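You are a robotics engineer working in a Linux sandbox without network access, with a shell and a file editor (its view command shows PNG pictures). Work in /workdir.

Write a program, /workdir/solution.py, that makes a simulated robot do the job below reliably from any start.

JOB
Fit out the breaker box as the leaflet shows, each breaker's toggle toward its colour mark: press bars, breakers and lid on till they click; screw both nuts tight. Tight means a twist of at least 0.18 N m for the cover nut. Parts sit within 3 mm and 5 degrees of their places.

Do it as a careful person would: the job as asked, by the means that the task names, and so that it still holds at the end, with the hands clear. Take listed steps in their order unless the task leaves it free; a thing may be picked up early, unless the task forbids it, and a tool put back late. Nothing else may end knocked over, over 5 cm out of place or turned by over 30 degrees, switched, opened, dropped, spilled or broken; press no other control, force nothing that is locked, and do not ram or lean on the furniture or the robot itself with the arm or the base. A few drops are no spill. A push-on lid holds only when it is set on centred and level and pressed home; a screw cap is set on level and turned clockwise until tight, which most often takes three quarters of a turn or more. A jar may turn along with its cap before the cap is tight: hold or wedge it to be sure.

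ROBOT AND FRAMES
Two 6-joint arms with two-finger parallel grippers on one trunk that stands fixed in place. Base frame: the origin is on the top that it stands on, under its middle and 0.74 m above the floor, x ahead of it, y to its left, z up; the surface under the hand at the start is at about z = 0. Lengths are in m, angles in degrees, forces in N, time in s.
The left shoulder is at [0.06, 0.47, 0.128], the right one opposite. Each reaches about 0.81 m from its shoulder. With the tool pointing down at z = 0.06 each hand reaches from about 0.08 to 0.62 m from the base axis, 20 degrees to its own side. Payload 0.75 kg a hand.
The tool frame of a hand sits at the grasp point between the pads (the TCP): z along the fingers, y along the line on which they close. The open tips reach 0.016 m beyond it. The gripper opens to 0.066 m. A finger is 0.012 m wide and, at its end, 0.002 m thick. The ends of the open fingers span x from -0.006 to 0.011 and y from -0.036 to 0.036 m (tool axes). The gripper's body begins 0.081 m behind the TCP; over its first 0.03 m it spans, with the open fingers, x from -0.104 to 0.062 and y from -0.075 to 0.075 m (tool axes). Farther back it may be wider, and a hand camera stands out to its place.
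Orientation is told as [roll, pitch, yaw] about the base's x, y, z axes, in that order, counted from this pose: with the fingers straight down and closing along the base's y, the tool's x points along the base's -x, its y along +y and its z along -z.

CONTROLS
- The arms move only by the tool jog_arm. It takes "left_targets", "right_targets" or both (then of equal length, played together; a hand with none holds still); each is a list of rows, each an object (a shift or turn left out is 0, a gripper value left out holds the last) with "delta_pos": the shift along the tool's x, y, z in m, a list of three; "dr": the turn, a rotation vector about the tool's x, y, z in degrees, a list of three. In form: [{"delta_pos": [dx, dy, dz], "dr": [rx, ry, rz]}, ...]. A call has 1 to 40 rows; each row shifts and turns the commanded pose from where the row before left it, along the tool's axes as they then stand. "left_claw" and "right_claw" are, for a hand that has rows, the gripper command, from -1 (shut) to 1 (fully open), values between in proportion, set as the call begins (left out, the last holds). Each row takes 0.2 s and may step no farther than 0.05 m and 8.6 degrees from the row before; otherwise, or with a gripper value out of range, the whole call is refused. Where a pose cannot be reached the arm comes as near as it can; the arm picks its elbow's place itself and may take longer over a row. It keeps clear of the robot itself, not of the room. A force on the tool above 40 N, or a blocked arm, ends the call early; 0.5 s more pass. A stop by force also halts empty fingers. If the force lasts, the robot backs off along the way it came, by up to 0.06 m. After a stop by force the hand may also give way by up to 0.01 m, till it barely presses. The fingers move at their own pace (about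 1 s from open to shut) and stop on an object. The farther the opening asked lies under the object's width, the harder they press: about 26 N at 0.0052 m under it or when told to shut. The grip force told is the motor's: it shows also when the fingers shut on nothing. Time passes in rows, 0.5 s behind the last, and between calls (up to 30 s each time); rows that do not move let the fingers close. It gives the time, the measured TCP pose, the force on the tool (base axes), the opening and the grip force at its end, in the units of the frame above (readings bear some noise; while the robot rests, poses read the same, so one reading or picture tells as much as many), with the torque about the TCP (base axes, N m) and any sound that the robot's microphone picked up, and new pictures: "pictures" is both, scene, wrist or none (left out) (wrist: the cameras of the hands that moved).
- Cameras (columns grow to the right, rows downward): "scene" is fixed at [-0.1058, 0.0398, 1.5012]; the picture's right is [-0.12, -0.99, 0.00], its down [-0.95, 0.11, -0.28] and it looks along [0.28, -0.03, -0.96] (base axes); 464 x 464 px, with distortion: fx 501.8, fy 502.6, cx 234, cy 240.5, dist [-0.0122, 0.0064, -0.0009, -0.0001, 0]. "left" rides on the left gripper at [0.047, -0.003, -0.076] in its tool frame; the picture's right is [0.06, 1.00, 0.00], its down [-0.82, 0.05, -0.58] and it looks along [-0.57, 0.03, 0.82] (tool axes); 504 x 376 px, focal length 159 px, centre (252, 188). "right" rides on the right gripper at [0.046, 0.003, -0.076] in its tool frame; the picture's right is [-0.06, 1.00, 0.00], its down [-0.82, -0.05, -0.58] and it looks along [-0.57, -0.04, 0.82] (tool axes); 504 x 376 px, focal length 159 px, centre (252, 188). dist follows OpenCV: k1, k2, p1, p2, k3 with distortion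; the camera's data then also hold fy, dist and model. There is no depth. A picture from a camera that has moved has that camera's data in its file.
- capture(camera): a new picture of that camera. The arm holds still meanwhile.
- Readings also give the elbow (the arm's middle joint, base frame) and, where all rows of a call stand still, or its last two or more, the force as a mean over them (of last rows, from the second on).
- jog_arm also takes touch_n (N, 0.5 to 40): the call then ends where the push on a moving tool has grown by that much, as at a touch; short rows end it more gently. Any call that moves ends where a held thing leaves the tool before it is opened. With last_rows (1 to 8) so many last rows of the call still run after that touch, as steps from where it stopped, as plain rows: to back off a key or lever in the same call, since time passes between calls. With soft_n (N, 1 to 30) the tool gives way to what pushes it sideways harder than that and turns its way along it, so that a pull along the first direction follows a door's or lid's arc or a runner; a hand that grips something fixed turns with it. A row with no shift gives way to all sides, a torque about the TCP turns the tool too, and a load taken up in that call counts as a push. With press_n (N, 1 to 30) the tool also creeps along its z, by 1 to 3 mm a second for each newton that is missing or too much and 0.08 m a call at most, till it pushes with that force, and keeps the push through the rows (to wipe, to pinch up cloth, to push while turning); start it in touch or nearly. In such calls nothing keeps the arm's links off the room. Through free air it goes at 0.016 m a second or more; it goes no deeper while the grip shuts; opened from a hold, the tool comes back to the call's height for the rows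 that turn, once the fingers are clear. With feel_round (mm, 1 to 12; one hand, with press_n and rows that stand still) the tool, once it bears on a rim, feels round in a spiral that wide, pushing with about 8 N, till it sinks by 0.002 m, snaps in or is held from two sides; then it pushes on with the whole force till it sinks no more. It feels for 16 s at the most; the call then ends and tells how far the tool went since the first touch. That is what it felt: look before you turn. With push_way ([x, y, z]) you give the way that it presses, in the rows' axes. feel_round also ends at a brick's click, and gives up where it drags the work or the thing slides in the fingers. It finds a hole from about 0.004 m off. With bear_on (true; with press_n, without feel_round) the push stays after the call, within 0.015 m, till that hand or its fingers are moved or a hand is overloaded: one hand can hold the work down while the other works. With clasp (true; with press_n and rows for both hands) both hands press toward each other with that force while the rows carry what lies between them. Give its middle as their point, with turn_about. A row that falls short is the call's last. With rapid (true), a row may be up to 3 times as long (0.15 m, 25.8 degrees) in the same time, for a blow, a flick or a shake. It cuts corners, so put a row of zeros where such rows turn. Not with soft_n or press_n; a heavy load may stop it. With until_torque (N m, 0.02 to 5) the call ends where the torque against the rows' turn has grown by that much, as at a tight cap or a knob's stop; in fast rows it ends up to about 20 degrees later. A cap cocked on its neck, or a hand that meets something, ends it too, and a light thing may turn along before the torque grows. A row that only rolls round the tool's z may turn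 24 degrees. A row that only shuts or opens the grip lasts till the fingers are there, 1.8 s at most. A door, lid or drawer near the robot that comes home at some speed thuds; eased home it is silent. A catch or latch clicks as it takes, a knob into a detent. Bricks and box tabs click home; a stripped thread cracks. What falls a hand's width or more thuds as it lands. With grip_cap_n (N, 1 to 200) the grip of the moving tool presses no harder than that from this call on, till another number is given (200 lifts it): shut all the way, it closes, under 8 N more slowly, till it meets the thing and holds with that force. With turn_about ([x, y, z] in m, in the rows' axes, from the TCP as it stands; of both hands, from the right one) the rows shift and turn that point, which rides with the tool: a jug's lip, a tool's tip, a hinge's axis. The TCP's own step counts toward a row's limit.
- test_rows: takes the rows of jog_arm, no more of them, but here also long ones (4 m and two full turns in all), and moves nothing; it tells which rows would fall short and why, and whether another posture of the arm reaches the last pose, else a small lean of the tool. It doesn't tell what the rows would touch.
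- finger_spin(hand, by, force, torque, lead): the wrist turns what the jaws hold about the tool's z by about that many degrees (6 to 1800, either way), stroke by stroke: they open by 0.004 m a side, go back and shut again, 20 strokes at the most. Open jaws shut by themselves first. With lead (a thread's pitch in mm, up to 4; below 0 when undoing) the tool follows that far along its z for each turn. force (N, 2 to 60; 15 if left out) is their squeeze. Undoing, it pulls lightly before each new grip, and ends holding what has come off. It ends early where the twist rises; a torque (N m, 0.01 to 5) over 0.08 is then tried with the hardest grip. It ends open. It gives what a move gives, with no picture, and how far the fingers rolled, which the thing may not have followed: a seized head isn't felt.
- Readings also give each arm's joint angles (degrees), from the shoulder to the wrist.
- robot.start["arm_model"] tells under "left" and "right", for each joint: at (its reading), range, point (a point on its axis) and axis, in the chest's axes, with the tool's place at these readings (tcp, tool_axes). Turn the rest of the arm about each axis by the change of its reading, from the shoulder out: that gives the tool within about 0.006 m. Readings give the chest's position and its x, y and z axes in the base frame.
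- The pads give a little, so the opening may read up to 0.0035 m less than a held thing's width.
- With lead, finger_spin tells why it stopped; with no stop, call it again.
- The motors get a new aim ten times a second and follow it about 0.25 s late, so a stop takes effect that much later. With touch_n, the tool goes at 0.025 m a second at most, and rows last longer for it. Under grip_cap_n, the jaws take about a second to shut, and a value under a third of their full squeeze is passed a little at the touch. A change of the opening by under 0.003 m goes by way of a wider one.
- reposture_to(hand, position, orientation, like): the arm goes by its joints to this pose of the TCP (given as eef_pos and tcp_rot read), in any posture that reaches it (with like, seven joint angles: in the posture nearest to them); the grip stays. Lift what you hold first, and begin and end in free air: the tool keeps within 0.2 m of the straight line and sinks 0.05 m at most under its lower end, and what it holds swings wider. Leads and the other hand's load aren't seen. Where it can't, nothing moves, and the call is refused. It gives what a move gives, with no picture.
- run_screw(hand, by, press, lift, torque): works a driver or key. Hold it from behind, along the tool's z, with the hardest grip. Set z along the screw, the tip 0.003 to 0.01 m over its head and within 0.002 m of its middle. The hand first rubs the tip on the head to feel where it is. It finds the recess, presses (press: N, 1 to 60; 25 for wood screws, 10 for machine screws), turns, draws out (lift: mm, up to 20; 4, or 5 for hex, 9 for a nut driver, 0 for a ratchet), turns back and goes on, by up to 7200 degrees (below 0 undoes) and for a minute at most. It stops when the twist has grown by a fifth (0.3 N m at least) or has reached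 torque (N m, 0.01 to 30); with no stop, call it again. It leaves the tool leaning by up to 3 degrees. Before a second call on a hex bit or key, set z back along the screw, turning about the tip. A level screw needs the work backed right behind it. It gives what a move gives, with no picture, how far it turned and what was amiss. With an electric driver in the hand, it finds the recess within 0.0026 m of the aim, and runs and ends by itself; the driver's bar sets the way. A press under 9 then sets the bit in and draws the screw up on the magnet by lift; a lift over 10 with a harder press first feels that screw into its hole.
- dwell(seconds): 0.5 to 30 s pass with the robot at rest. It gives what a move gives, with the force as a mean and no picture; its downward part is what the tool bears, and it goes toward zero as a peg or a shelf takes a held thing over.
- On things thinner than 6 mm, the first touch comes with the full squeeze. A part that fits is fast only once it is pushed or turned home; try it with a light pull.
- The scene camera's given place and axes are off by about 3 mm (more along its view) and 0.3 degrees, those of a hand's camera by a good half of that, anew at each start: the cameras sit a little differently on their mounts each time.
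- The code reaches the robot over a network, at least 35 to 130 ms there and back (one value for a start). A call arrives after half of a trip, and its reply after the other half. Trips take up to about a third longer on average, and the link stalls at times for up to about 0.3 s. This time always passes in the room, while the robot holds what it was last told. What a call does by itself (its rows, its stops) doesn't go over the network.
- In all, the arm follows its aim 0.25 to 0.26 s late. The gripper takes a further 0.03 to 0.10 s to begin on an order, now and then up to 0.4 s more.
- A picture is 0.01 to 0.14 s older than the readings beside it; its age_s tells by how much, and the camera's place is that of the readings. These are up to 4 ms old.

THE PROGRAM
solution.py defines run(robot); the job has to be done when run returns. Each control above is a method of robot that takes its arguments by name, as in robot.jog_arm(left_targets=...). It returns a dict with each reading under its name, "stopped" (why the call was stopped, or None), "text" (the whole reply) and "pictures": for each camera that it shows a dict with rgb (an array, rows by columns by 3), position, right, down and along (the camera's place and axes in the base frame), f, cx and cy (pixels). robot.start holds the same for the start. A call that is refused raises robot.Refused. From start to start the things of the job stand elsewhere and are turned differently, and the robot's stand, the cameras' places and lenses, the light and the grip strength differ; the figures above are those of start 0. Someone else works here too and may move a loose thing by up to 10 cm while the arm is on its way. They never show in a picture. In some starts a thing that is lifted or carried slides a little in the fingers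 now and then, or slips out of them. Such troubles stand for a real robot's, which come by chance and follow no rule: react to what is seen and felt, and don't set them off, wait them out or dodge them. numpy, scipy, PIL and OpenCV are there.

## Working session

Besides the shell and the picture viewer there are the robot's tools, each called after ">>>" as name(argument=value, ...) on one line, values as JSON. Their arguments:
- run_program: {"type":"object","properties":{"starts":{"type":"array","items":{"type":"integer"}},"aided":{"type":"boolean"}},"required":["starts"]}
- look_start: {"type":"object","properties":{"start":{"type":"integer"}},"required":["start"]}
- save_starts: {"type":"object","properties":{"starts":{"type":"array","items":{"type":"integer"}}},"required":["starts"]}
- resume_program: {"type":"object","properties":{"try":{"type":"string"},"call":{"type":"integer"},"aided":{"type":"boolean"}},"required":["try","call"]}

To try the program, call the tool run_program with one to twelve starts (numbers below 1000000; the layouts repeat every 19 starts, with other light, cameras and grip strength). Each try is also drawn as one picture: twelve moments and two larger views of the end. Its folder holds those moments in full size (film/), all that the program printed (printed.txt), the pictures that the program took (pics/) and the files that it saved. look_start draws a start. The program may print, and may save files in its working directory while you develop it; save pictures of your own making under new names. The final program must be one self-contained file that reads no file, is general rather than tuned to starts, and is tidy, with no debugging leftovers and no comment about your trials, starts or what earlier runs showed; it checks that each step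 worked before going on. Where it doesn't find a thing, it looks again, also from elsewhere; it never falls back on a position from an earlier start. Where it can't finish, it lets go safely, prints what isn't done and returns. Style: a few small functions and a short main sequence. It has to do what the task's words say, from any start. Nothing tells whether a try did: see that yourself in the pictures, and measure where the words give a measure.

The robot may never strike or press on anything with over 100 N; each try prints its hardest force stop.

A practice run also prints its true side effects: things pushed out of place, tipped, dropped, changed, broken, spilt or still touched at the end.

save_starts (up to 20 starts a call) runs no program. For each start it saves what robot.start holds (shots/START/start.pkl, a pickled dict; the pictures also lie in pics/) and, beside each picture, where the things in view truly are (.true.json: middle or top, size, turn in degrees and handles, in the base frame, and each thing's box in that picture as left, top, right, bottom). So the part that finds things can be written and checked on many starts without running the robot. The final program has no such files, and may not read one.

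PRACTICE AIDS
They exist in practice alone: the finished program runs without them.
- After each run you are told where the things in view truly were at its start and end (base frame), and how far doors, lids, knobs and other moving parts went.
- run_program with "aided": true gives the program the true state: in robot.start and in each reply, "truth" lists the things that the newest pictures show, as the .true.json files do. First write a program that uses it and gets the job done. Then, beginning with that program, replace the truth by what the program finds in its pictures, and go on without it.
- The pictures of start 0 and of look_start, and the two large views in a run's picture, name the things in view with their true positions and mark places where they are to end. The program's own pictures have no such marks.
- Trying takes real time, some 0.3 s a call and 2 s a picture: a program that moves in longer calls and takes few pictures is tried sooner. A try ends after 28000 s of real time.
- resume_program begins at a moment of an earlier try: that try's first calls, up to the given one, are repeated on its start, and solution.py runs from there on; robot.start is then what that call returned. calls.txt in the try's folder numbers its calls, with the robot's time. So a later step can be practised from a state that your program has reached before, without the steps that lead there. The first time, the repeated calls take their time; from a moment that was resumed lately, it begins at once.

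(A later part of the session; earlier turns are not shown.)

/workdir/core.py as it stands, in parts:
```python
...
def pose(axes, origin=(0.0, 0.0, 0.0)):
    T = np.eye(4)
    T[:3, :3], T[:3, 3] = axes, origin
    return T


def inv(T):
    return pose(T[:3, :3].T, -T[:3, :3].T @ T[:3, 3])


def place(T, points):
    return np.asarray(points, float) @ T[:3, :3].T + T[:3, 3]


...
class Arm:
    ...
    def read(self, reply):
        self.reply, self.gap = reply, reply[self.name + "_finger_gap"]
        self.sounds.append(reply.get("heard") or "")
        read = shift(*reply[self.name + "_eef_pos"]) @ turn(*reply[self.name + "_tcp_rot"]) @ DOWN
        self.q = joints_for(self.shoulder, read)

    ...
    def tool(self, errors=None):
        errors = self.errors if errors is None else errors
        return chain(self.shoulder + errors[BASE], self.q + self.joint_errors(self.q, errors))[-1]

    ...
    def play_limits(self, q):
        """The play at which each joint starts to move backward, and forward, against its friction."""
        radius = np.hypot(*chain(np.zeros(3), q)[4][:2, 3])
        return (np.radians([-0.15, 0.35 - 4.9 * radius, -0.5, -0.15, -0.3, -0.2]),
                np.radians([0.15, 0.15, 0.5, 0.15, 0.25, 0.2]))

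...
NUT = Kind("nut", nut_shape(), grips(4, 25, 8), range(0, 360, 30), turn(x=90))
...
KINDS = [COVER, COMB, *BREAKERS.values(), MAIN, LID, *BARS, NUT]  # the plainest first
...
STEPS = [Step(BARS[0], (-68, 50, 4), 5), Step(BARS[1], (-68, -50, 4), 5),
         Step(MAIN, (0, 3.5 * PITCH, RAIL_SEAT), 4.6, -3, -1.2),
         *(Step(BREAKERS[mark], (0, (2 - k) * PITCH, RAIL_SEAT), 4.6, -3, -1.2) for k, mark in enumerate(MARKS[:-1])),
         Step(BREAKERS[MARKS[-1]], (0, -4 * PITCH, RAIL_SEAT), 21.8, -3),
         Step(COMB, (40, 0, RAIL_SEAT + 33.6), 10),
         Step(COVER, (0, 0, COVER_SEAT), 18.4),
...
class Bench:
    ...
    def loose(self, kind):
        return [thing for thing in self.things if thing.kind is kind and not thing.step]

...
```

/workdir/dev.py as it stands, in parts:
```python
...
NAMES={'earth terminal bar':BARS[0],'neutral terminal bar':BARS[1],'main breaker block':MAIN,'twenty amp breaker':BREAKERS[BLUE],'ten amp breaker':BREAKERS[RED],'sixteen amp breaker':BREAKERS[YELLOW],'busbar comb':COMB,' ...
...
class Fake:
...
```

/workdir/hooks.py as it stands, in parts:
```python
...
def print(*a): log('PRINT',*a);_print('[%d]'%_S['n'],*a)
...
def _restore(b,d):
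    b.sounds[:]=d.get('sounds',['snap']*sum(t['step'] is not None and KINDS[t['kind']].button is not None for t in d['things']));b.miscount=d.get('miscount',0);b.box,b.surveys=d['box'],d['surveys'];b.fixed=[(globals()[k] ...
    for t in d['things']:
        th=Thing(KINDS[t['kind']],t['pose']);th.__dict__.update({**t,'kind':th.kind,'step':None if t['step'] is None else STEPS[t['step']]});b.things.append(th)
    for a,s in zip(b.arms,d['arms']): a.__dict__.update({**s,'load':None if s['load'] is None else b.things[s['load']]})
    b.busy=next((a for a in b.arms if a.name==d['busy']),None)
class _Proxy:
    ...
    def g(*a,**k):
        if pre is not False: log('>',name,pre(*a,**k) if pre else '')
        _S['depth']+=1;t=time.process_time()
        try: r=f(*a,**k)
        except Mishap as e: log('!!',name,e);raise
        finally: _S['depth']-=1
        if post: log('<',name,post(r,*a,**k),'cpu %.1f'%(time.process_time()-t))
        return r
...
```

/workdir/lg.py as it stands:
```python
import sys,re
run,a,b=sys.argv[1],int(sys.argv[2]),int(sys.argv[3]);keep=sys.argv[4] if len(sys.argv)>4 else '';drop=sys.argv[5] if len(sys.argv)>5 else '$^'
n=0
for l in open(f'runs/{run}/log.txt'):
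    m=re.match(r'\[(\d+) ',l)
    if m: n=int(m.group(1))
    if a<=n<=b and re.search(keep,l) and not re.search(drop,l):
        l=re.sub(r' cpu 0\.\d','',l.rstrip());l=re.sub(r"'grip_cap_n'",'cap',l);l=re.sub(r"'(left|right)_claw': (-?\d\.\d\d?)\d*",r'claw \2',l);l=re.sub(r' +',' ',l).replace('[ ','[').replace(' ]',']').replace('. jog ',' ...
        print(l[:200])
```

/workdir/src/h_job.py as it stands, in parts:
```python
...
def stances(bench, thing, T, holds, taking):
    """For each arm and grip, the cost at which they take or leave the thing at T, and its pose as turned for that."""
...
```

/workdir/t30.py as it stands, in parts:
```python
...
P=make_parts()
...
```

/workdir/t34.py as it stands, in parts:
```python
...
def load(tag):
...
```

```bash
cd /workdir; for r in 24 31 28; do echo == $r; python3 lg.py 019_start$r 0 999 'STEP|PRINT|HEARD|> press|plan|END' | sed -e 's/ F \[.*HEARD/ /' -e 's/ from .*//' -e 's/==== //' | cut -c1-75 | paste -sd'|' | sed 's/|\(\[[0-9 ]*\] STEP\)/\n\1/g'; done
```

```text
== 24
[69 120] STEP 0 earth bar open 0 cpu 58|[69 120] < plan earth bar right cost 6.1 lean 15 w 12 final True|[220 326] PRINT Mishap: the earth bar does not go in.|[237 358] < plan earth bar right cost 5.1 lean 15 w 12 final True|[341 484] r 3 [193.2 129.1 42.4]  snap|[343 486] r 2 [192.8 130 49.2]  pop|[357 501] r 4 [192.7 129.3 38.1]  snap
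[359 505] STEP 1 neutral bar open 0 cpu 66|[359 505] < plan neutral bar right cost 2.1 lean 0 w 12 final True|[376 534] r 6 [194.4 31.3 37.9]  snap
[378 538] STEP 2 main block open 0 cpu 67|[378 538] < plan main block right cost 3.5 lean 5 w 45 final False|[395 569] < plan main block left cost 1.7 lean 30 w 45 final True|[419 606] l 4 [263.9 135.6 79.9]  snap
[421 609] STEP 3 blue breaker open 0 cpu 74|[421 609] < plan blue breaker right cost 2.3 lean 25 w 45 final True|[442 642] r 4 [261.6 110.9 83.2]  snap
[444 645] STEP 4 red breaker open 0 cpu 76|[444 645] < plan red breaker right cost 2.0 lean 20 w 45 final True|[467 676] r 4 [261.9 94.2 81.8]  snap
[469 679] STEP 5 yellow breaker open 0 cpu 78|[469 679] < plan yellow breaker right cost 1.7 lean 20 w 45 final True|[492 709] r 5 [262.3 72.7 80.1]  snap
[494 712] STEP 6 yellow breaker open 0 cpu 80|[494 712] < plan yellow breaker right cost 1.5 lean 15 w 45 final True|[518 744] r 4 [262.7 58.3 82]  snap
[520 748] STEP 7 blue breaker open 0 cpu 82|[520 748] < plan blue breaker right cost 1.4 lean 15 w 45 final True|[542 775] r 6 [262.8 39.8 80.7]  snap
[544 778] STEP 8 red breaker open 0 cpu 84|[544 778] < plan red breaker right cost 1.8 lean 15 w 45 final True|[546 786] < plan red breaker right cost 1.4 lean 15 w 45 final True|[567 817] r 6 [262.9 21 80.3]  snap
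[569 820] STEP 9 yellow breaker open 0 cpu 87|[569 820] < plan yellow breaker right cost 1.4 lean 15 w 45 final True|[589 843] r 1 [263.8 4.6 105.8]  pop|[593 848] r 6 [264.2 3.9 97.6]  pop|[596 853] r 4 [262.9 3.8 81]  snap|[598 856] > press red breaker y-55 push 0|[603 862] r 4 [267.8 23.3 101.3]  snap|[605 864] > press blue breaker y-36 push 0|[613 872] r 1 [268.1 41.5 101.5]  snap
[614 873] STEP 10 comb open 0 cpu 89|[614 873] < plan comb left cost 6.8 lean 5 w 6 final True
[647 920] STEP 11 cover open 0 cpu 92|[647 920] < plan cover left cost 1.2 lean 0 w 52 final True
[676 961] STEP 12 nut open 0 cpu 96|[676 961] < plan nut right cost 13.1 lean 5 w 25 final False|[693 992] < plan nut left cost 4.1 lean 30 w 25 final True
[770 1133] STEP 13 nut open 0 cpu 102|[770 1133] < plan nut left cost 21.3 lean 25 w 25 final True|[845 1279] PRINT Mishap: the fingers have no hold on the nut.
[878 1325] STEP 14 lid open 0 cpu 108|[878 1325] < plan lid left cost 0.4 lean 0 w 12 final True|[912 1372] l 3 [259.8 65.9 115.3]  snap|[915 1380] END cpu 111
== 31
[69 121] STEP 0 earth bar open 0 cpu 57|[69 121] < plan earth bar right cost 3.0 lean 10 w 12 final True|[91 186] r 6 [245.6 73.9 47.7]  snap
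[93 189] STEP 1 neutral bar open 0 cpu 59|[93 189] < plan neutral bar right cost 3.0 lean 5 w 12 final True|[110 216] r 6 [243.9 -23.6 44.8]  snap
[112 219] STEP 2 main block open 0 cpu 61|[112 219] < plan main block right cost 2.1 lean 20 w 45 final True|[135 251] r 6 [315.8 75.9 90.4]  snap
[137 254] STEP 3 blue breaker open 0 cpu 63|[137 254] < plan blue breaker right cost 1.8 lean 20 w 45 final True|[157 284] r 1 [315.6 53.5 93.7]  snap|[158 285] r 1 [314.5 50.1 98.2]  pop|[160 287] r 5 [315.4 54 93.2]  snap
[162 290] STEP 4 red breaker open 0 cpu 65|[162 290] < plan red breaker right cost 1.5 lean 15 w 45 final True|[182 320] r 5 [314.4 29.8 92.9]  pop, snap|[184 323] > press blue breaker y36 push 0|[191 330] r 4 [324.6 51.2 111.1]  snap|[193 332] r 4 [322.9 51.2 135.8]  pop|[193 332] > press blue breaker y36 push 0|[200 340] r 4 [325 49.9 111.1]  snap
[202 342] STEP 5 yellow breaker open 0 cpu 68|[202 342] < plan yellow breaker right cost 1.4 lean 15 w 45 final True|[225 374] r 4 [314.5 12.7 88.1]  snap
[227 377] STEP 6 yellow breaker open 0 cpu 70|[227 377] < plan yellow breaker right cost 1.3 lean 10 w 45 final True|[250 406] r 3 [312.4 -7.6 87.1]  snap
[252 409] STEP 7 blue breaker open 0 cpu 73|[252 409] < plan blue breaker right cost 1.2 lean 10 w 45 final True|[271 434] r 6 [312.7 -24.2 87.3]  snap
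[273 437] STEP 8 red breaker open 0 cpu 75|[273 437] < plan red breaker right cost 1.2 lean 10 w 45 final True|[292 463] r 6 [312.6 -42 86.6]  snap|[294 466] r 5 [312.2 -42.8 123.8]  pop|[294 466] > press red breaker y-55 push 0|[299 472] r 4 [315.8 -41.4 105.9]  snap
[301 474] STEP 9 yellow breaker open 0 cpu 77|[301 474] < plan yellow breaker right cost 1.1 lean 10 w 45 final True|[320 498] r 6 [312.7 -59.5 103.3]  pop|[322 501] r 6 [312.6 -58.8 88.5]  snap|[324 504] > press red breaker y-55 push 0|[329 510] r 4 [325.4 -40.4 110.2]  snap
[331 512] STEP 10 comb open 0 cpu 79|[331 512] < plan comb left cost 15.6 lean 25 w 6 final True|[354 545] l 3 {claw -0.66} [352 32.5 74.4]  pop|[359 551] > press yellow breaker y0 push 0|[367 561] > press yellow breaker y-18 push 0|[374 568] l 4 [318.1 8.3 117.6]  pop|[374 568] > press yellow breaker y-18 push 0|[381 576] l 1 [316.8 9.9 94.8]  snap|[382 577] > press red breaker y18 push 0|[387 582] l 4 [315.8 46.1 94.2]  snap
[389 585] STEP 11 cover open 0 cpu 84|[389 585] < plan cover left cost 1.3 lean 5 w 52 final True
[420 632] STEP 12 nut open 0 cpu 88|[420 632] < plan nut right cost 11.5 lean 35 w 25 final True
[501 787] STEP 13 nut open 0 cpu 92|[501 787] !! plan there is no way to take the nut to its place|[501 787] PRINT Mishap: there is no way to take the nut to its place.|[519 816] !! plan there is no way to take the nut to its place|[519 816] PRINT Mishap: there is no way to take the nut to its place.|[535 838] !! plan there is no way to take the nut to its place|[535 838] PRINT Mishap: there is no way to take the nut to its place.|[551 863] !! plan there is no way to take the nut to its place|[551 863] PRINT Mishap: there is no way to take the nut to its place.|[559 876] !! plan there is no way to take the nut to its place|[559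 876] PRINT Mishap: there is no way to take the nut to its place.|[571 893] !! plan there is no way to take the nut to its place|[571 893] PRINT Mishap: there is no way to take the nut to its place.|[571 893] PRINT Stopped: the nut could not be fitted Not done: nut, lid.|[574 902] END cpu 108
== 28
[69 119] STEP 0 earth bar open 0 cpu 58|[69 119] < plan earth bar right cost 3.5 lean 15 w 12 final True|[91 180] r 4 [198.5 20.4 35.6]  snap
[93 184] STEP 1 neutral bar open 0 cpu 60|[93 184] < plan neutral bar right cost 17.6 lean 5 w 56 final False|[109 216] < plan neutral bar right cost 2.0 lean 0 w 12 final True|[139 253] r 3 [197.8 -72.3 38.7]  snap
[141 257] STEP 2 main block open 0 cpu 68|[141 257] < plan main block right cost 1.0 lean 10 w 45 final True|[164 289] r 4 [266 31.3 78.4]  snap
[166 292] STEP 3 blue breaker open 0 cpu 70|[166 292] < plan blue breaker right cost 1.4 lean 15 w 45 final True|[186 323] r 6 [265.9 7.9 86.6]  snap
[188 326] STEP 4 red breaker open 0 cpu 72|[188 326] < plan red breaker right cost 1.4 lean 15 w 45 final True|[205 351] r 5 [266.1 -9.4 80]  snap
[207 355] STEP 5 yellow breaker open 0 cpu 74|[207 355] < plan yellow breaker right cost 1.4 lean 15 w 45 final True|[226 381] r 4 [265.8 -28.4 80.5]  snap
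[228 385] STEP 6 yellow breaker open 0 cpu 77|[228 385] < plan yellow breaker right cost 1.4 lean 10 w 45 final True|[248 414] r 6 [265.5 -53.3 78.3]  snap
[250 418] STEP 7 blue breaker open 0 cpu 79|[250 418] < plan blue breaker right cost 1.4 lean 10 w 45 final True|[273 445] r 6 [265.5 -71.4 78.7]  snap
[275 449] STEP 8 red breaker open 0 cpu 81|[275 449] < plan red breaker right cost 1.3 lean 10 w 45 final True|[277 456] < plan red breaker right cost 1.3 lean 10 w 45 final True|[297 486] r 6 [265.4 -90.2 77.6]  snap
[299 490] STEP 9 yellow breaker open 0 cpu 84|[299 490] < plan yellow breaker right cost 1.2 lean 10 w 45 final True|[317 515] r 6 [264.5 -106.5 85.4]  pop|[319 518] r 4 [265.4 -107 77.8]  snap|[321 522] > press red breaker y-55 push 0|[328 529] r 4 [271.9 -89.8 96.3]  snap
[330 532] STEP 10 comb open 0 cpu 86|[330 532] < plan comb right cost 3.2 lean 20 w 6 final True
[358 566] STEP 11 cover open 0 cpu 89|[358 566] < plan cover left cost 1.4 lean 10 w 52 final True
[389 614] STEP 12 nut open 0 cpu 92|[389 614] < plan nut left cost 2.6 lean 20 w 25 final True
[486 766] STEP 13 nut open 0 cpu 96|[486 766] !! plan there is no way to take the nut to its place|[486 766] PRINT Mishap: there is no way to take the nut to its place.|[500 791] !! plan there is no way to take the nut to its place|[500 791] PRINT Mishap: there is no way to take the nut to its place.|[516 813] !! plan there is no way to take the nut to its place|[516 813] PRINT Mishap: there is no way to take the nut to its place.|[532 838] !! plan there is no way to take the nut to its place|[532 838] PRINT Mishap: there is no way to take the nut to its place.|[540 851] !! plan there is no way to take the nut to its place|[540 851] PRINT Mishap: there is no way to take the nut to its place.|[552 868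] !! plan there is no way to take the nut to its place|[552 868] PRINT Mishap: there is no way to take the nut to its place.|[552 868] PRINT Stopped: the nut could not be fitted Not done: nut, lid.|[555 878] END cpu 114
```

```bash
cd /workdir; cat >> dev.py <<'EOF'
def state_of(run,k):
    b=Bench(Fake(0));_restore(b,pickle.load(open(f'runs/{run}/ck{k}.pkl','rb')));return b
EOF
cat > t43.py <<'EOF'
exec(open('dev.py').read())
for run in ('019_start28','019_start31','019_start24'):
    b=state_of(run,13);t=b.loose(NUT)[0];print(run,(t.pose[:3,3]*1e3).round(1),t.pose[2,2],b.box[:3,3])
    holds=list(itertools.product(b.arms,NUT.grips))
    s=stances(b,t,t.pose,holds,True);e=stances(b,t,b.box@STEPS[13].seat,holds,False)
    f=lambda d:' '.join('%s%.0f:%.1f'%(a.name[0],np.degrees(np.arccos(-g.tool[2,2])),c[0]) for (a,g),c in d.items())
    print(' start',f(s));print(' end',f(e))
EOF
python3 t43.py; python3 lg.py 019_start24 69 135 '' 'look pic|> take_aim' | cut -c1-150
```

```text
019_start28 [386.3 -87.7   4.9] 0.9985133241929186 [ 0.26 -0.03  0.01]
 start 
 end l50:2.2 l45:1.8 l40:1.5 l35:1.4 l30:2.1 l30:2.1 l35:1.5 l40:1.5 l45:2.2 l50:2.4 r50:2.2 r45:1.8 r40:1.5 r35:1.2 r30:0.9 r25:0.7 r20:0.5 r15:0.3 r10:0.2 r5:0.2 r0:0.2 r5:0.2 r10:0.2 r15:0.3 r20:0.5 r25:0.7 r30:0.9 r35:1.2 r40:1.5 r45:1.8 r50:2.2
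019_start31 [519.9 -95.9   5.4] 0.9993276393207821 [0.31 0.02 0.01]
 start 
 end l50:2.2 l45:1.8 l40:1.5 l35:1.2 l30:0.9 l25:1.2 l20:2.5 l20:2.8 l25:1.6 l30:1.1 l35:1.2 l40:1.5 l45:1.8 l50:2.4 r50:2.2 r45:1.8 r40:1.5 r35:1.2 r30:0.9 r25:0.7 r20:0.5 r15:0.3 r10:0.2 r5:0.2 r0:0.2 r5:0.2 r10:0.2 r15:0.3 r20:0.5 r25:0.7 r30:0.9 r35:1.2 r40:1.5 r45:1.8 r50:2.2
019_start24 [489.9   4.5   6.2] 0.9991098174393133 [0.26 0.07 0.01]
 start l50:45.9 l45:59.1 l40:63.1 l25:20.6 l20:21.6 l15:21.9
 end l50:2.2 l45:1.8 l40:1.5 l35:1.2 l30:0.9 l25:0.7 l20:0.5 l15:0.3 l10:0.3 l5:1.1 l0:1.9 l5:0.9 l10:0.3 l15:0.3 l20:0.5 l25:0.7 l30:0.9 l35:1.2 l40:1.5 l45:1.8 l50:2.2 r50:2.2 r45:1.8 r40:1.5 r35:1.2 r30:0.9 r25:0.7 r20:0.5 r15:0.3 r10:0.2 r5:0.2 r0:0.2 r5:0.2 r10:0.2 r15:0.3 r20:0.5 r25:0.7 r30:0.9 r35:1.2 r40:1.5 r45:1.8 r50:2.2
[69 120] > search
[69 120] ident cover 0.74 [422.1 459.7 6.2] yaw 86.0 tilt 2.7
[69 120] ident cover 0.30 [489.9 455.6 4.1] yaw 86.1 tilt 2.5
[69 120] ident comb 0.50 [455.4 75 8.7] yaw -0.3 tilt 0.3
[69 120] ident yellow breaker 0.52 [244.4 -200.6 8.5] yaw -0.2 tilt 0.6
[69 120] ident yellow breaker 0.53 [244.7 -140.1 8.9] yaw -0.2 tilt 0.1
[69 120] ident yellow breaker 0.51 [389.4 -260.7 7.2] yaw -0.0 tilt 0.2
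[69 120] ident red breaker 0.43 [244.1 -260.1 8.3] yaw -179.9 tilt 0.4
[69 120] ident red breaker 0.50 [390.7 -200.1 7.8] yaw 0.1 tilt 0.7
[69 120] ident blue breaker 0.50 [243.7 -320.8 8.3] yaw -0.2 tilt 0.3
[69 120] ident blue breaker 0.53 [390.7 -140.6 8.8] yaw -0.2 tilt 0.8
[69 120] ident main block 0.49 [255.9 -470.6 -0.5] yaw -1.5 tilt 0.8
[69 120] ident lid 0.42 [321 287.9 8] yaw 89.9 tilt 0.4
[69 120] ident lid 0.17 [234.4 288.4 8.3] yaw 89.7 tilt 0.6
[69 120] ident earth bar 0.25 [421.2 -100.4 6.4] yaw 95.5 tilt 3.5
[69 120] ident neutral bar 0.20 [400.5 -52 7.7] yaw 17.1 tilt 0.4
[69 120] ident nut 0.51 [489.9 4.5 6.2] yaw 1.1 tilt 2.4
[69 120] ident nut 0.50 [467.8 -156.9 6.2] yaw -0.1 tilt 3.4
[69 120] < search [] cpu 52.7
[69 120] < take_stock missing []
 STOCK cover [422.1 459.7 6.2] yaw 86.0 tilt 2.7 | true-est [4.9 -2.2 1.5] yaw 86 tilt 3
 STOCK comb [455.4 75 8.7] yaw -0.3 tilt 0.3 | true-est [4.6 0.1 2.8] yaw 0 tilt 0
 STOCK yellow breaker [244.7 -140.1 8.9] yaw -0.2 tilt 0.1 | true-est [5.3 0.1 0.5] yaw 0 tilt 0
 STOCK yellow breaker [244.4 -200.6 8.5] yaw -0.2 tilt 0.6 | true-est [5.6 0.3 0.8] yaw 0 tilt 0
 STOCK yellow breaker [389.4 -260.7 7.2] yaw -0.0 tilt 0.2 | true-est [5.6 0.6 2.2] yaw 0 tilt 0
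 STOCK red breaker [390.7 -200.1 7.8] yaw 0.1 tilt 0.7 | true-est [4.7 0.2 1.5] yaw 0 tilt 0
 STOCK red breaker [244.1 -260.1 8.3] yaw -179.9 tilt 0.4 | true-est [5.8 0.3 1.1] yaw 0 tilt 0
 STOCK blue breaker [390.7 -140.6 8.8] yaw -0.2 tilt 0.8 | true-est [4.8 0.7 0.5] yaw 0 tilt 0
 STOCK blue breaker [243.7 -320.8 8.3] yaw -0.2 tilt 0.3 | true-est [6.3 0.6 1.1] yaw 0 tilt 0
 STOCK main block [255.9 -470.6 -0.5] yaw -1.5 tilt 0.8 | true-est [7.6 0.3 0.9] yaw -2 tilt 0
 STOCK lid [321 287.9 8] yaw 89.9 tilt 0.4 | true-est [4.1 -0.9 1.7] yaw 90 tilt 0
 STOCK earth bar [421.2 -100.4 6.4] yaw 95.5 tilt 3.5 | true-est [5.7 0.1 2.9] yaw -84 tilt 0
 STOCK neutral bar [400.5 -52 7.7] yaw 17.1 tilt 0.4 | true-est [5.6 1.1 1.5] yaw -163 tilt 0
 STOCK nut [489.9 4.5 6.2] yaw 1.1 tilt 2.4 | true-est [4.2 -0.9 3.8] yaw 66 tilt 0
 STOCK nut [467.8 -156.9 6.2] yaw -0.1 tilt 3.4 | true-est [6.2 -0.7 3.9] yaw 108 tilt 0 cpu 53.4
[69 120] ==== STEP 0 earth bar open 0 cpu 58
[69 120] < plan earth bar right cost 6.1 lean 15 w 12 final True from [421.2 -100.4 6.4] yaw 95.5 tilt 3.5 to [192.8 125.1 13] yaw -0.1 tilt 0.0
[69 120] > pick_up
[70 154] l 16 [294.5 438.8 170.6] F [0 1 -4] Tz -0.01 gap 66.0
[71 162] r 31 {claw -0.27} [425.4 -100 111] F [6 6 2] Tz 0.02 gap 24.4
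[72 162] refit earth bar 0.49 (0.49) [0.1 -1.9 2.5] [-3.4 -0.5 0.2] | true-est [5.7 1.3 0.4] yaw -84 tilt 0
[72 162] refit blue breaker 0.66 (0.66) [-1.4 -0.9 0.5] [-0.1 0.8 0.6] | true-est [5.6 1.5 0.1] yaw 0 tilt 0
[72 162] refit neutral bar 0.37 (0.37) [-0.3 -0.3 -0] [-0.3 0.2 -0.4] | true-est [5.8 1.3 1.5] yaw -163 tilt 0
[73 163] r 1 [423.1 -99.6 102.1] F [-11 -10 -4] Tz -0.01 gap 24.4
[74 164] r 4 [422.7 -101.1 51.5] F [2 2 3] Tz 0.01 gap 24.4
[75 165] r 1 [424.4 -99.6 51.1] F [-1 -1 -3] Tz 0.0 gap 24.4
[76 166] r 1 [425 -99.1 52.3] F [-0 -0 -4] Tz -0.08 gap 24.4
[76 166] < settle False [1.1 0.9 -4.4] [-0.2 -0.1 0.2]
[77 166] refit earth bar 0.49 (0.49) [-0.1 0.1 -1.2] [0 0 0.1] | true-est [5.9 1.2 1.5] yaw -84 tilt 0
[78 168] r 4 [423.5 -99.8 36.2] F [1 1 3] Tz 0.01 gap 24.4
[79 169] r 1 [423.4 -99.7 32.1] F [1 2 4] Tz 0.02 gap 24.4
[80 170] r 3 {claw -1.0} [423.2 -100 30.7] F [5 4 8] Tz 0.01 gap 11.0
[81 172] r 8 [423.8 -100.5 79.6] F [-1 0 -5] Tz 0.02 gap 11.0
[82 172] < check_hold d1.5 0.41 n173 [-0.3 0 -0.1] [-0.3 -0.2 -0.1] | true-est [6.2 0.7 1.7] yaw -83 tilt 0
[82 172] < pick_up True
[82 172] > insert
[83 178] r 22 [195.8 130.6 71.6] F [-0 2 2] Tz 0.03 gap 11.0
[84 178] sight True 0.60 n757 [0.2 -0.4 -0.9] [-0.1 0 0]
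[84 178] < check_hold d0.1 0.34 n167 [-0 0 -0] [-0.1 0 -0.1] | true-est [4.2 -0.7 0.8] yaw -180 tilt 1
[84 178] < check_hold d3.0 0.32 n167 [-0.2 0 -0.1] [-0.1 -0.1 -0.1] | true-est [4.2 -0.7 0.8] yaw -180 tilt 1
[84 178] < check_hold d8.0 0.34 n168 [-0 0 -0.1] [-0 0.3 -0.1] | true-est [4.2 -0.7 0.8] yaw -180 tilt 1
[85 179] r 1 [195.1 129.3 63.8] F [1 2 2] Tz -0.01 gap 11.0
[86 180] r 1 [194.7 131 68.1] F [0 1 -2] Tz 0.0 gap 11.0
[87 181] r 1 [194.4 131.7 68.3] F [3 12 -0] Tz 0.04 gap 11.0
[87 181] < settle False [0.5 1.8 -1.3] [-0.6 -0.2 0]
[88 182] r 3 [192.4 130.1 49.5] F [3 16 -0] Tz 0.03 gap 11.0
[89 182] sight True 0.55 n689 [0.2 0.2 0.6] [0.1 -0 -0]
[89 182] < check_hold d0.1 0.34 n170 [-0 0 -0] [-0 0 0] | true-est [4.4 -1.4 1.1] yaw -180 tilt 1
[89 182] < check_hold d3.0 0.34 n167 [0.2 0 -0.3] [-0 0.7 0] | true-est [4.4 -1.4 1.1] yaw -180 tilt 1
[89 182] < check_hold d8.0 0.33 n173 [2.4 0.2 -3] [-0.1 1.2 0.2] | true-est [4.4 -1.4 1.1] yaw -180 tilt 1
[90 183] r 1 [193 129 42.9] F [4 16 -2] Tz 0.02 gap 11.0
[91 184] r 1 [193.8 130.9 43.5] F [0 5 -2] Tz 0.02 gap 11.0
[92 185] r 1 [193.6 129.6 41.5] F [4 15 2] Tz 0.02 gap 11.0
[93 186] r 1 [193.6 127.9 43.3] F [0 1 -6] Tz 0.0 gap 11.0
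[94 186] r 1 [194 129.1 45.4] F [-4 -14 -2] Tz -0.04 gap 11.0
[94 186] < settle False [0.3 -0.6 -0.5] [-0.1 0.1 0.2]
[95 188] r 6 [193.4 129.8 40.1] F [2 4 3] Tz 0.02 gap 11.0
[96 190] r 4 [193.6 129.6 38] F [2 7 8] Tz 0.05 gap 11.0
[97 191] r 4 [193.5 129.7 37.9] F [-3 -13 11] Tz -0.01 gap 11.0
[98 192] r 3 [193.5 129.8 37.8] F [1 4 22] Tz 0.03 gap 11.0
[98 192] < sink h 2.4 off [-0.2 0.1 0.4] [-0 0 -0.1]
[99 193] r 2 [193.6 129.6 38] F [-2 -7 -0] Tz 0.01 gap 11.0
[100 194] r 3 [193.3 128.3 45.6] F [-0 -1 -5] Tz 0.0 gap 11.0
[101 194] sight True 0.55 n670 [-0.2 0.5 -0.1] [0 0 -0]
[101 194] < check_hold d0.1 0.31 n173 [-0 0 -0] [-0 0 0.1] | true-est [3.8 -2.1 1.1] yaw -180 tilt 1
[101 194] < check_hold d3.0 0.33 n169 [0.4 0.1 -0.7] [-0 1.1 0.1] | true-est [3.8 -2.1 1.1] yaw -180 tilt 1
[101 194] < check_hold d8.0 0.33 n167 [0.8 0.1 -1.1] [-0 1.6 0.2] | true-est [3.8 -2.1 1.1] yaw -180 tilt 1
[102 196] r 1 [193.1 128.5 42] F [4 15 2] Tz 0.01 gap 11.0
[103 196] r 1 [193.4 130.4 45.8] F [-3 -9 -2] Tz -0.03 gap 11.0
[104 197] r 1 [193.2 127.9 42.3] F [1 4 4] Tz 0.02 gap 11.0
[105 198] r 1 [194.9 128.5 42.4] F [-2 -4 1] Tz 0.06 gap 11.0
[106 199] r 1 [195.1 129.4 42.5] F [-4 -13 0] Tz 0.0 gap 11.0
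[106 199] < settle False [1.2 0.1 -0.9] [0.1 -0.2 -0]
[107 201] r 6 [193.7 130.3 38.2] F [2 4 10] Tz 0.04 gap 11.0
[108 202] r 4 [193.5 129.8 38.1] F [-1 -2 12] Tz 0.03 gap 11.0
[109 204] r 3 [193.5 129.9 38.1] F [-3 -8 17] Tz -0.08 gap 11.0
[109 204] < sink h 2.4 off [-0.4 0.7 0.7] [0.1 0.1 0]
[110 204] r 2 [193.6 129.9 38.1] F [1 8 10] Tz 0.01 gap 11.0
[111 206] r 3 [193.4 127.8 43.5] F [0 -0 -4] Tz -0.01 gap 11.0
[112 207] r 1 [195.5 130.4 45.1] F [-1 -3 0] Tz -0.02 gap 11.0
[113 207] r 1 [194.7 129 42.9] F [-0 2 1] Tz -0.03 gap 11.0
[113 207] < settle True [-0.1 -0.3 -0.5] [0 -0.1 0.1]
[114 209] r 6 [193.9 129.6 37.8] F [-0 -1 4] Tz -0.03 gap 11.0
[115 211] r 4 [193.9 129.8 37.7] F [-1 -2 15] Tz 0.0 gap 11.0
[116 212] r 3 [193.8 129.5 37.8] F [1 7 6] Tz -0.02 gap 11.0
[116 212] < sink h 2.4 off [-1 0.3 0.3] [0.2 0 0.1]
[117 213] r 1 [193.8 129.5 37.9] F [-2 -6 0] Tz -0.01 gap 11.0
[118 214] r 3 [194 129.3 45.8] F [-0 -0 -5] Tz 0.0 gap 11.0
[119 215] r 1 [194.5 129.7 44.4] F [4 16 -0] Tz -0.01 gap 11.0
[120 216] r 1 [193 128.5 41.7] F [4 15 2] Tz -0.01 gap 11.0
[121 216] r 1 [193 130 44.8] F [-2 -9 -2] Tz -0.05 gap 11.0
[122 217] r 1 [192.9 129.1 43.4] F [1 3 1] Tz 0.04 gap 11.0
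[122 217] < settle True [-0.1 -0.2 0] [-0 -0.2 -0]
[123 219] r 6 [193.3 130.1 38.2] F [1 3 4] Tz 0.06 gap 11.0
[124 220] r 4 [193.3 130.4 38] F [1 1 14] Tz 0.04 gap 11.0
[125 222] r 3 [193.1 130.1 38] F [3 14 21] Tz -0.06 gap 11.0
[125 222] < sink h 2.4 off [0.1 1 0.5] [0.4 0 0]
[126 223] r 2 [193.3 130.1 38.1] F [2 0 5] Tz 0.03 gap 11.0
[127 224] r 3 [193 129.9 47.4] F [0 -1 -4] Tz 0.02 gap 11.0
[128 224] sight True 0.55 n683 [0.3 0.1 -0.1] [0 -0 -0]
[128 224] < check_hold d0.1 0.30 n171 [-0 0.1 -0] [-0 0 0.1] | true-est [3.8 -1.9 0.4] yaw -180 tilt 0
[128 224] < check_hold d3.0 0.33 n167 [0.2 0.1 -0.5] [-0 0.9 0.2] | true-est [3.8 -1.9 0.4] yaw -180 tilt 0
[128 224] < check_hold d8.0 0.31 n167 [0.5 0.1 -0.8] [-0 1.3 0.2] | true-est [3.8 -1.9 0.4] yaw -180 tilt 0
[129 226] r 2 [193.3 129.9 45.7] F [-1 -6 1] Tz -0.03 gap 11.0
[130 226] r 1 [193.2 129.8 44] F [-0 1 2] Tz -0.04 gap 11.0
[130 226] < settle True [-0.5 -0.2 0.6] [-0.1 -0.2 0.1]
[131 228] r 6 [193.2 129.9 38] F [-1 -1 5] Tz -0.03 gap 11.0
[132 230] r 4 [193.5 131.3 37.8] F [-0 1 15] Tz 0.03 gap 11.0
[133 231] r 3 [193.5 131.4 37.8] F [-2 -7 15] Tz 0.0 gap 11.0
[133 231] < sink h 2.4 off [-0.1 1.4 0.3] [0.2 0 0.1]
[134 232] r 2 [193.6 131.4 37.9] F [1 4 9] Tz 0.02 gap 11.0
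[135 233] r 3 [193.4 130.1 44.7] F [-0 0 -4] Tz -0.02 gap 11.0
```

```bash
cd /workdir; python3 lg.py 019_start24 795 880 '' 'look pic|> take_aim|check_hold|twist False' | cut -c1-140
```

```text
[795 1182] r 4 {claw 0.21} [262.1 -47.9 124.5] F [0 1 4] Tz 0.02 gap 40.0
[796 1183] r 1 [261.6 -46.1 120.2] F [-2 -4 2] Tz 0.0 gap 40.0
[797 1184] r 1 [261.5 -46.5 120.1] F [-2 -4 -0] Tz -0.02 gap 40.0
[798 1185] r 1 [262 -47 120.1] F [-0 2 2] Tz 0.02 gap 40.0
[798 1185] < settle False [-0.4 0 -2.1] [-0.2 0 -0]
[799 1186] r 3 [261.8 -47.8 100.8] F [1 1 3] Tz -0.01 gap 40.0
[800 1187] r 1 [261.9 -47.9 102.4] F [-1 -0 -3] Tz 0.01 gap 40.0
[800 1187] < settle True [0.3 -0.2 -2.7] [-0.6 0.3 -0.1]
[801 1188] r 3 {claw -1.0} [261.7 -47.4 103.2] F [1 5 1] Tz -0.02 gap 24.8
[802 1192] r 14 {'until_torque': 0.15} [263.7 -48.5 102.8] F [3 6 0] Tz 0.03 gap 24.6
[803 1193] r 3 {claw 0.21} [263.6 -47.5 103.1] F [3 7 -1] Tz 0.04 gap 39.6
[804 1196] r 14 [263.9 -47.8 104] F [2 4 -2] Tz 0.0 gap 39.6
[805 1197] r 1 [262.4 -49 102.4] F [5 9 -0] Tz 0.04 gap 39.6
[805 1197] < settle True [0.5 -1.1 -2.9] [-0.5 0.3 -0.4]
[806 1199] r 3 {claw -1.0} [260.5 -49.2 102.3] F [3 3 0] Tz -0.02 gap 23.2
[807 1202] r 14 {'until_torque': 0.15} [261.6 -52.9 101.5] F [0 -3 -1] Tz 0.02 gap 23.2
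[808 1204] r 3 {claw 0.21} [261.2 -51.6 101.9] F [2 2 -0] Tz 0.02 gap 40.2
[809 1207] r 14 [260.8 -50.6 103.1] F [2 4 -1] Tz 0.02 gap 40.2
[810 1208] r 1 [262 -48.4 103.6] F [-3 -5 -2] Tz 0.01 gap 40.2
[810 1208] < settle True [0.1 -0.5 -1.7] [-0.3 0.2 -0.3]
[811 1209] r 3 {claw -1.0} [262 -48 103.7] F [-4 -8 -0] Tz 0.0 gap 23.4
[812 1213] r 14 {'until_torque': 0.15} [261.3 -48.2 103.2] F [0 -4 0] Tz 0.01 gap 23.2
[813 1214] r 3 {claw 0.21} [261.7 -47.3 103.2] F [-0 -2 -0] Tz 0.01 gap 40.2
[814 1218] r 14 [262 -46.7 103.3] F [0 -1 0] Tz 0.01 gap 40.2
[815 1219] r 1 [261.4 -48.5 101.5] F [3 5 1] Tz -0.04 gap 40.2
[815 1219] < settle True [-0.5 -0.6 -3.8] [-0.3 0.3 -0]
[816 1220] r 3 {claw -1.0} [261.4 -48.8 101.4] F [1 7 2] Tz -0.01 gap 23.8
[817 1224] r 14 {'until_torque': 0.15} [261.1 -49.4 100.8] F [3 5 3] Tz 0.0 gap 23.2
[818 1226] r 3 {claw 0.21} [261.4 -49.5 100.8] F [0 1 0] Tz 0.02 gap 40.2
[819 1229] r 14 [261.4 -50.5 100] F [3 4 1] Tz -0.05 gap 40.2
[820 1230] r 1 [262.4 -48.8 101.3] F [1 0 -4] Tz -0.04 gap 40.2
[821 1231] r 1 [262.1 -47 104] F [1 2 -3] Tz -0.02 gap 40.2
[821 1231] < settle False [0.2 0.9 -1.3] [0.2 -0 0.5]
[822 1233] r 3 {claw -1.0} [263.1 -47.2 104.6] F [0 -1 -3] Tz 0.04 gap 23.6
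[823 1236] r 14 {'until_torque': 0.15} [261.9 -47.4 104.5] F [2 3 -1] Tz 0.06 gap 23.2
[824 1238] r 3 {claw 0.21} [262 -46.7 105.3] F [2 3 -3] Tz 0.01 gap 40.2
[825 1241] r 14 [261.8 -46 107.1] F [1 2 -3] Tz -0.04 gap 40.2
[826 1242] r 1 [261.1 -48.9 105.4] F [1 3 1] Tz 0.01 gap 40.2
[826 1242] < settle True [-0.8 -1 0.1] [0.1 0.3 -0.2]
[827 1244] r 3 {claw -1.0} [261.4 -49.7 105] F [-0 2 3] Tz 0.0 gap 24.2
[828 1247] r 14 {'until_torque': 0.15} [261.8 -49.5 104.2] F [-1 -1 0] Tz 0.05 gap 23.4
[829 1249] r 3 {claw 0.21} [261.6 -50.5 104.2] F [-1 -2 -0] Tz -0.02 gap 40.4
[830 1252] r 14 [262 -50.1 104.1] F [0 0 -0] Tz 0.03 gap 40.4
[831 1253] r 1 [261.9 -47.4 107.1] F [-2 -8 -2] Tz 0.0 gap 40.4
[831 1253] < settle True [0 0.5 1.8] [0.3 0 -0.2]
[832 1255] r 3 {claw -1.0} [263.3 -46.6 107.3] F [-2 -4 2] Tz -0.01 gap 23.6
[833 1259] r 14 {'until_torque': 0.15} [261.5 -47.5 106.1] F [-2 -3 3] Tz 0.04 gap 23.2
[834 1261] r 3 {claw 0.21} [261.8 -47.6 106.1] F [1 1 0] Tz 0.01 gap 40.2
[835 1264] r 14 [262.2 -44.9 106.7] F [3 4 2] Tz 0.01 gap 40.2
[836 1265] r 1 [261.5 -47.1 104] F [0 3 1] Tz 0.0 gap 40.2
[836 1265] < settle True [-0.4 0.8 -1.3] [0.4 -0.1 -0]
[837 1267] r 3 {claw -1.0} [261.8 -48.6 103] F [1 6 5] Tz -0.01 gap 23.6
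[838 1268] r 14 {'until_torque': 0.15} [265.6 -49.9 103] F [3 4 1] Tz -0.04 gap 24.0 STOPPED stopped in row 5 (right hand): the torque grew 
[839 1270] r 3 {claw 0.21} [265.9 -49.9 103] F [-0 0 0] Tz -0.01 gap 40.0
[840 1271] r 3 [262.5 -48.9 102.9] F [-1 -2 -2] Tz -0.01 gap 40.0
[840 1271] < twist True
[841 1272] r 1 [258.2 -50.1 100] F [3 8 1] Tz 0.08 gap 40.0
[842 1273] r 1 [258.3 -49.9 108.4] F [0 1 -4] Tz -0.03 gap 40.0
[843 1274] r 1 [260.6 -47.4 111.7] F [-3 -7 -1] Tz -0.02 gap 40.0
[843 1274] < settle False [0.3 1.8 6.3] [1.3 -0.5 1.3]
[844 1275] r 3 {claw -1.0} [262.5 -47.8 112.2] F [-3 -6 1] Tz 0.04 gap 24.6
[845 1279] r 16 {'until_torque': 0.27} [274.8 -52.2 113.2] F [1 1 -1] Tz -0.01 gap 0.0 STOPPED stopped in row 14 (right hand): the held thin
[845 1279] !! twist the fingers have no hold on the nut
[845 1279] !! screw_down the fingers have no hold on the nut
[845 1279] PRINT Mishap: the fingers have no hold on the nut.
[845 1279] > get_clear
[846 1281] r 3 {claw -0.81} [274.9 -52.2 113.2] F [0 0 -0] Tz -0.08 gap 6.0
[847 1283] r 6 [275.2 -51.9 176.4] F [0 0 -4] Tz 0.0 gap 6.0
[847 1283] > take_stock [0.27 -0.06 0.11]
[848 1287] r 16 {claw 1.0} [320.5 88.8 156.9] F [-6 -14 -4] Tz 0.01 gap 65.6
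[850 1289] r 7 {claw 1.0} [429.3 88.8 153.9] F [-9 -12 -3] Tz -0.02 gap 65.6
[852 1292] r 8 {claw 1.0} [432.2 -20.1 151.6] F [-10 -12 -5] Tz -0.06 gap 65.6
[854 1294] r 7 {claw 1.0} [323.4 -22.1 150.1] F [6 10 2] Tz 0.01 gap 65.6
[856 1296] r 7 {claw 1.0} [321.4 -132.8 150.7] F [6 7 2] Tz -0.02 gap 65.6
[858 1298] r 7 {claw 1.0} [432.5 -135.2 150.4] F [-8 -7 -4] Tz 0.0 gap 65.6
[860 1301] r 9 {claw 1.0} [325.8 -243.3 149.1] F [5 5 1] Tz -0.05 gap 65.6
[861 1301] > search
[861 1301] < search []
[861 1301] < take_stock missing []
 STOCK lid [321 287.9 8] yaw 89.9 tilt 0.4 | true-est [2.1 -2.9 1.7] yaw 90 tilt 0
[861 1301] > screw_down
[862 1306] r 22 {claw 1.0} [264.6 -47.6 137.8] F [1 1 2] Tz -0.03 gap 65.6
[862 1306] > look_at_seat
[863 1306] sight True 0.67 n1717 [2 1.7 0.1] [0.2 -0.2 -0]
[863 1306] < look_at_seat 0.51 [-0.1 -0.5 -5.1] [0.3 0 0] | true-est [0.5 -2 -5.6] yaw 22 tilt 0
[864 1308] r 4 {claw 0.21} [260.5 -49.6 125.6] F [1 2 3] Tz -0.01 gap 39.6
[865 1309] r 1 [260.4 -49.3 122.9] F [1 1 2] Tz -0.01 gap 39.6
[865 1309] < settle True [-0.5 -0.1 0.6] [-0.1 0 0.2]
[866 1311] r 4 [260.1 -49.5 103.5] F [0 1 3] Tz 0.07 gap 39.6
[866 1311] < settle True [-0.1 0.2 -1.7] [-0.1 0.1 0]
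[867 1312] r 3 {claw -1.0} [260.1 -49.1 102.8] F [-1 1 6] Tz 0.12 gap 23.4
[868 1313] r 14 {'until_torque': 0.15} [260.8 -48.9 102.7] F [-0 2 -1] Tz -0.38 gap 23.6 STOPPED stopped in row 2 (right hand): the torque g
[869 1315] r 3 {claw 0.21} [260.6 -48.8 102.8] F [-0 -1 -1] Tz 0.02 gap 40.4
[870 1316] r 1 [260.1 -48.7 103] F [-1 -3 -1] Tz -0.02 gap 40.4
[870 1316] < twist True
[871 1316] r 1 [258.9 -51 102.7] F [4 8 -0] Tz 0.02 gap 40.4
[871 1316] < settle True [-0.1 -0.2 -2.5] [-0.5 0.6 0]
[872 1318] r 3 {claw -1.0} [257.5 -52.1 101.2] F [5 11 0] Tz -0.05 gap 24.4
[873 1320] r 16 {'until_torque': 0.27} [255.9 -52.3 101.1] F [1 2 0] Tz -0.24 gap 23.2 STOPPED stopped in row 5 (right hand): the torque gre
[874 1321] r 3 {claw 0.21} [255.7 -52.5 101.2] F [-2 -3 -1] Tz 0.02 gap 40.2
[875 1322] r 1 [256.1 -52.3 101.3] F [-0 1 2] Tz -0.03 gap 40.2
[875 1322] < twist True
[876 1323] r 5 [261 -48.9 139.2] F [-0 0 -5] Tz -0.03 gap 40.2
[877 1325] r 3 {claw 1.0} [261.5 -48.7 141.4] F [1 5 -1] Tz -0.05 gap 66.0
[877 1325] > look_at_seat
[878 1325] sight True 0.67 n1681 [0.5 1.4 0] [0.1 -0 -0]
[878 1325] < look_at_seat 0.58 [-0.2 -0.7 -6.2] [0.6 -0.2 -0] | true-est [1.5 -2 -5.6] yaw 9 tilt 0
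[878 1325] ==== STEP 14 lid open 0 cpu 108
[878 1325] < plan lid left cost 0.4 lean 0 w 12 final True from [321 287.9 8] yaw -90.1 tilt 0.4 to [260.7 75 87.9] yaw 179.9 tilt 0.0
[878 1325] > pick_up
[879 1333] r 35 [297 -442.4 168.4] F [7 2 1] Tz 0.05 gap 66.0
[880 1336] l 10 {claw -0.27} [329.3 286.2 85.4] F [2 0 4] Tz 0.0 gap 24.4
```

```bash
cd /workdir; cat > t44.py <<'EOF'
exec(open('dev.py').read())
# per pick: lowest fingertip over the part's bottom (believed), z error of the part estimate (true-est) before the grip, after it, and over the box
R={}
for run in sys.argv[1:]:
  L=pickle.load(open(f'runs/{run}/looks.pkl','rb'));prev=None;n=0
  for l in L:
    a=[a for a in l['arms'] if a['name']==l['arm']][0]
    if a['load'] is None: prev=l;n=0;continue
    n+=1
    if n>2: continue
    k=KINDS[l['things'][a['load']]['kind']]
    b=Bench(Fake(0));_restore(b,l);arm=[x for x in b.arms if x.name==l['arm']][0];P=arm.tool()@arm.hold
    c=place(P,[0,0,k.shape.high[2]/2]);T=[t for t in l['truth'] if NAMES.get(t['name']) is k]
    if not T: continue
    t=min(T,key=lambda t:np.linalg.norm(c-t['centre']));dz=t['centre'][2]-t['size'][2]/2-P[2,3]
    low=place(inv(arm.hold),[(-.001,0,.016),(.010,0,.016)])[:,2].min()
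    R.setdefault(k.name.split()[-1],[[],[],[]]);r=R[k.name.split()[-1]]
    if n==1: r[0].append(low*1e3);r[1].append(dz*1e3)
    else: r[2].append(dz*1e3)
for k,r in R.items(): print(k,len(r[0]),' | '.join('%.1f sd %.1f [%.1f %.1f]'%(np.mean(x),np.std(x),min(x),max(x)) for x in r))
EOF
python3 t44.py 017_start1 018_start19 019_start24 019_start28 019_start31
```

```text
bar 12 5.6 sd 1.7 [2.7 7.9] | 0.0 sd 2.2 [-5.2 2.3] | -1.8 sd 1.7 [-6.7 -0.2]
block 6 45.8 sd 0.8 [45.0 46.9] | 1.5 sd 2.5 [-0.1 7.2] | -0.3 sd 0.3 [-0.8 0.1]
breaker 35 46.1 sd 0.6 [44.8 47.2] | 1.2 sd 1.4 [-1.7 5.0] | -0.6 sd 1.5 [-7.0 0.6]
comb 5 10.8 sd 1.1 [9.4 12.3] | 1.9 sd 1.7 [-1.3 3.4] | 1.4 sd 1.2 [-1.0 2.5]
cover 5 58.7 sd 0.7 [57.7 59.6] | 0.8 sd 0.4 [0.1 1.2] | 0.7 sd 0.6 [-0.1 1.5]
nut 9 1.3 sd 0.9 [-0.5 2.2] | 1.4 sd 1.2 [-0.4 2.9] | -0.7 sd 1.1 [-2.5 0.6]
lid 2 10.2 sd 0.8 [9.5 11.0] | -0.4 sd 0.3 [-0.8 -0.1] | -0.8 sd 0.0 [-0.8 -0.8]
```

```bash
cd /workdir; cat > t45.py <<'EOF'
exec(open('dev.py').read())
b=Bench(Fake(0));A={a.name:a for a in b.arms}
rows=[]
for run in sys.argv[1:]:
  M=pickle.load(open(f'runs/{run}/moves.pkl','rb'))
  for name in A:
    o=[]
    for j in range(6):
      for sg in (-1,1):
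        X=[];Y=[]
        for m in M:
            if m['arm']!=name or m['touch'] or m['stop'] or m['goal'] is None: continue
            c=m['cmd'];d=np.degrees(m['q1'][j]-m['q0'][j])
            last=np.degrees(c[-1,j]-c[-2,j]) if len(c)>1 else d
            if sg*d>.3 and sg*last>.1:
                X.append(np.degrees(A[name].play_limits(m['q1'])[int(sg>0)][j]));Y.append(np.degrees(c[-1,j]-m['q1'][j]))
        r=np.array(Y)-X
        o.append('%5.2f/%.2f'%(np.median(r),1.48*np.median(abs(r-np.median(r)))) if len(r)>3 else '     -    ')
    print(run[-10:],name[0],' '.join(o))
EOF
python3 t45.py 017_start1 018_start19 018_start21 019_start24 019_start28 019_start31
```

```text
Traceback (most recent call last):
  File "/workdir/t45.py", line 5, in <module>
    M=pickle.load(open(f'runs/{run}/moves.pkl','rb'))
                  ~~~~^^^^^^^^^^^^^^^^^^^^^^^^^^^^^^
FileNotFoundError: [Errno 2] No such file or directory: 'runs/017_start1/moves.pkl'
```

```bash
cd /workdir; python3 t45.py 018_start19 018_start21 019_start24 019_start28 019_start31 019_start36
```

```text
18_start19 l      -          -      0.23/0.34 -0.13/0.34 -0.30/0.43 -0.16/0.29  0.02/0.06      -      0.12/0.25 -0.04/0.37  0.55/0.13 -0.03/0.19
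18_start19 r  0.11/0.14  0.01/0.06 -0.29/0.38 -0.08/0.26 -0.16/0.37 -0.12/0.24 -0.11/0.13 -0.08/0.23  0.21/0.32  0.10/0.26  0.10/0.40  0.28/0.34
18_start21 l      -          -     -0.14/0.22 -0.07/0.20 -0.01/0.33 -0.15/0.25  0.11/0.25 -0.07/0.23  0.17/0.27  0.00/0.30  0.16/0.34 -0.09/0.34
18_start21 r -0.01/0.06  0.04/0.20 -0.12/0.37 -0.14/0.25  0.10/0.39 -0.25/0.31  0.11/0.36 -0.12/0.30  0.14/0.35 -0.04/0.50  0.17/0.35 -0.18/0.32
19_start24 l      -          -      0.04/0.41 -0.07/0.20 -0.04/0.33 -0.21/0.21  0.06/0.36 -0.13/0.25  0.12/0.24  0.09/0.25  0.52/0.32 -0.21/0.42
19_start24 r  0.11/0.08 -0.10/0.19 -0.03/0.49 -0.17/0.26  0.02/0.51 -0.24/0.30 -0.01/0.25 -0.15/0.30  0.22/0.28 -0.05/0.36  0.20/0.35  0.06/0.28
19_start28 l      -          -      0.32/0.25 -0.14/0.21 -0.10/0.41 -0.07/0.22  0.23/0.12 -0.08/0.37  0.10/0.20  0.15/0.26  0.41/0.45 -0.27/0.17
19_start28 r  0.07/0.17  0.02/0.18 -0.37/0.32 -0.08/0.24 -0.07/0.28 -0.18/0.27  0.00/0.24 -0.12/0.14  0.12/0.25  0.23/0.30  0.06/0.29  0.03/0.30
19_start31 l      -          -     -0.20/0.38 -0.09/0.22 -0.08/0.26 -0.27/0.27  0.03/0.29  0.21/0.15  0.15/0.23  0.13/0.36  0.10/0.71  0.02/0.45
19_start31 r -0.15/0.07  0.07/0.26 -0.29/0.41 -0.15/0.32 -0.27/0.44 -0.22/0.28 -0.01/0.26 -0.03/0.19  0.18/0.26  0.15/0.33  0.20/0.23 -0.14/0.21
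19_start36 l      -          -          -          -          -          -          -          -          -          -          -          -    
19_start36 r      -          -          -          -     -0.19/0.08 -0.40/0.11      -          -          -          -          -          -    
```

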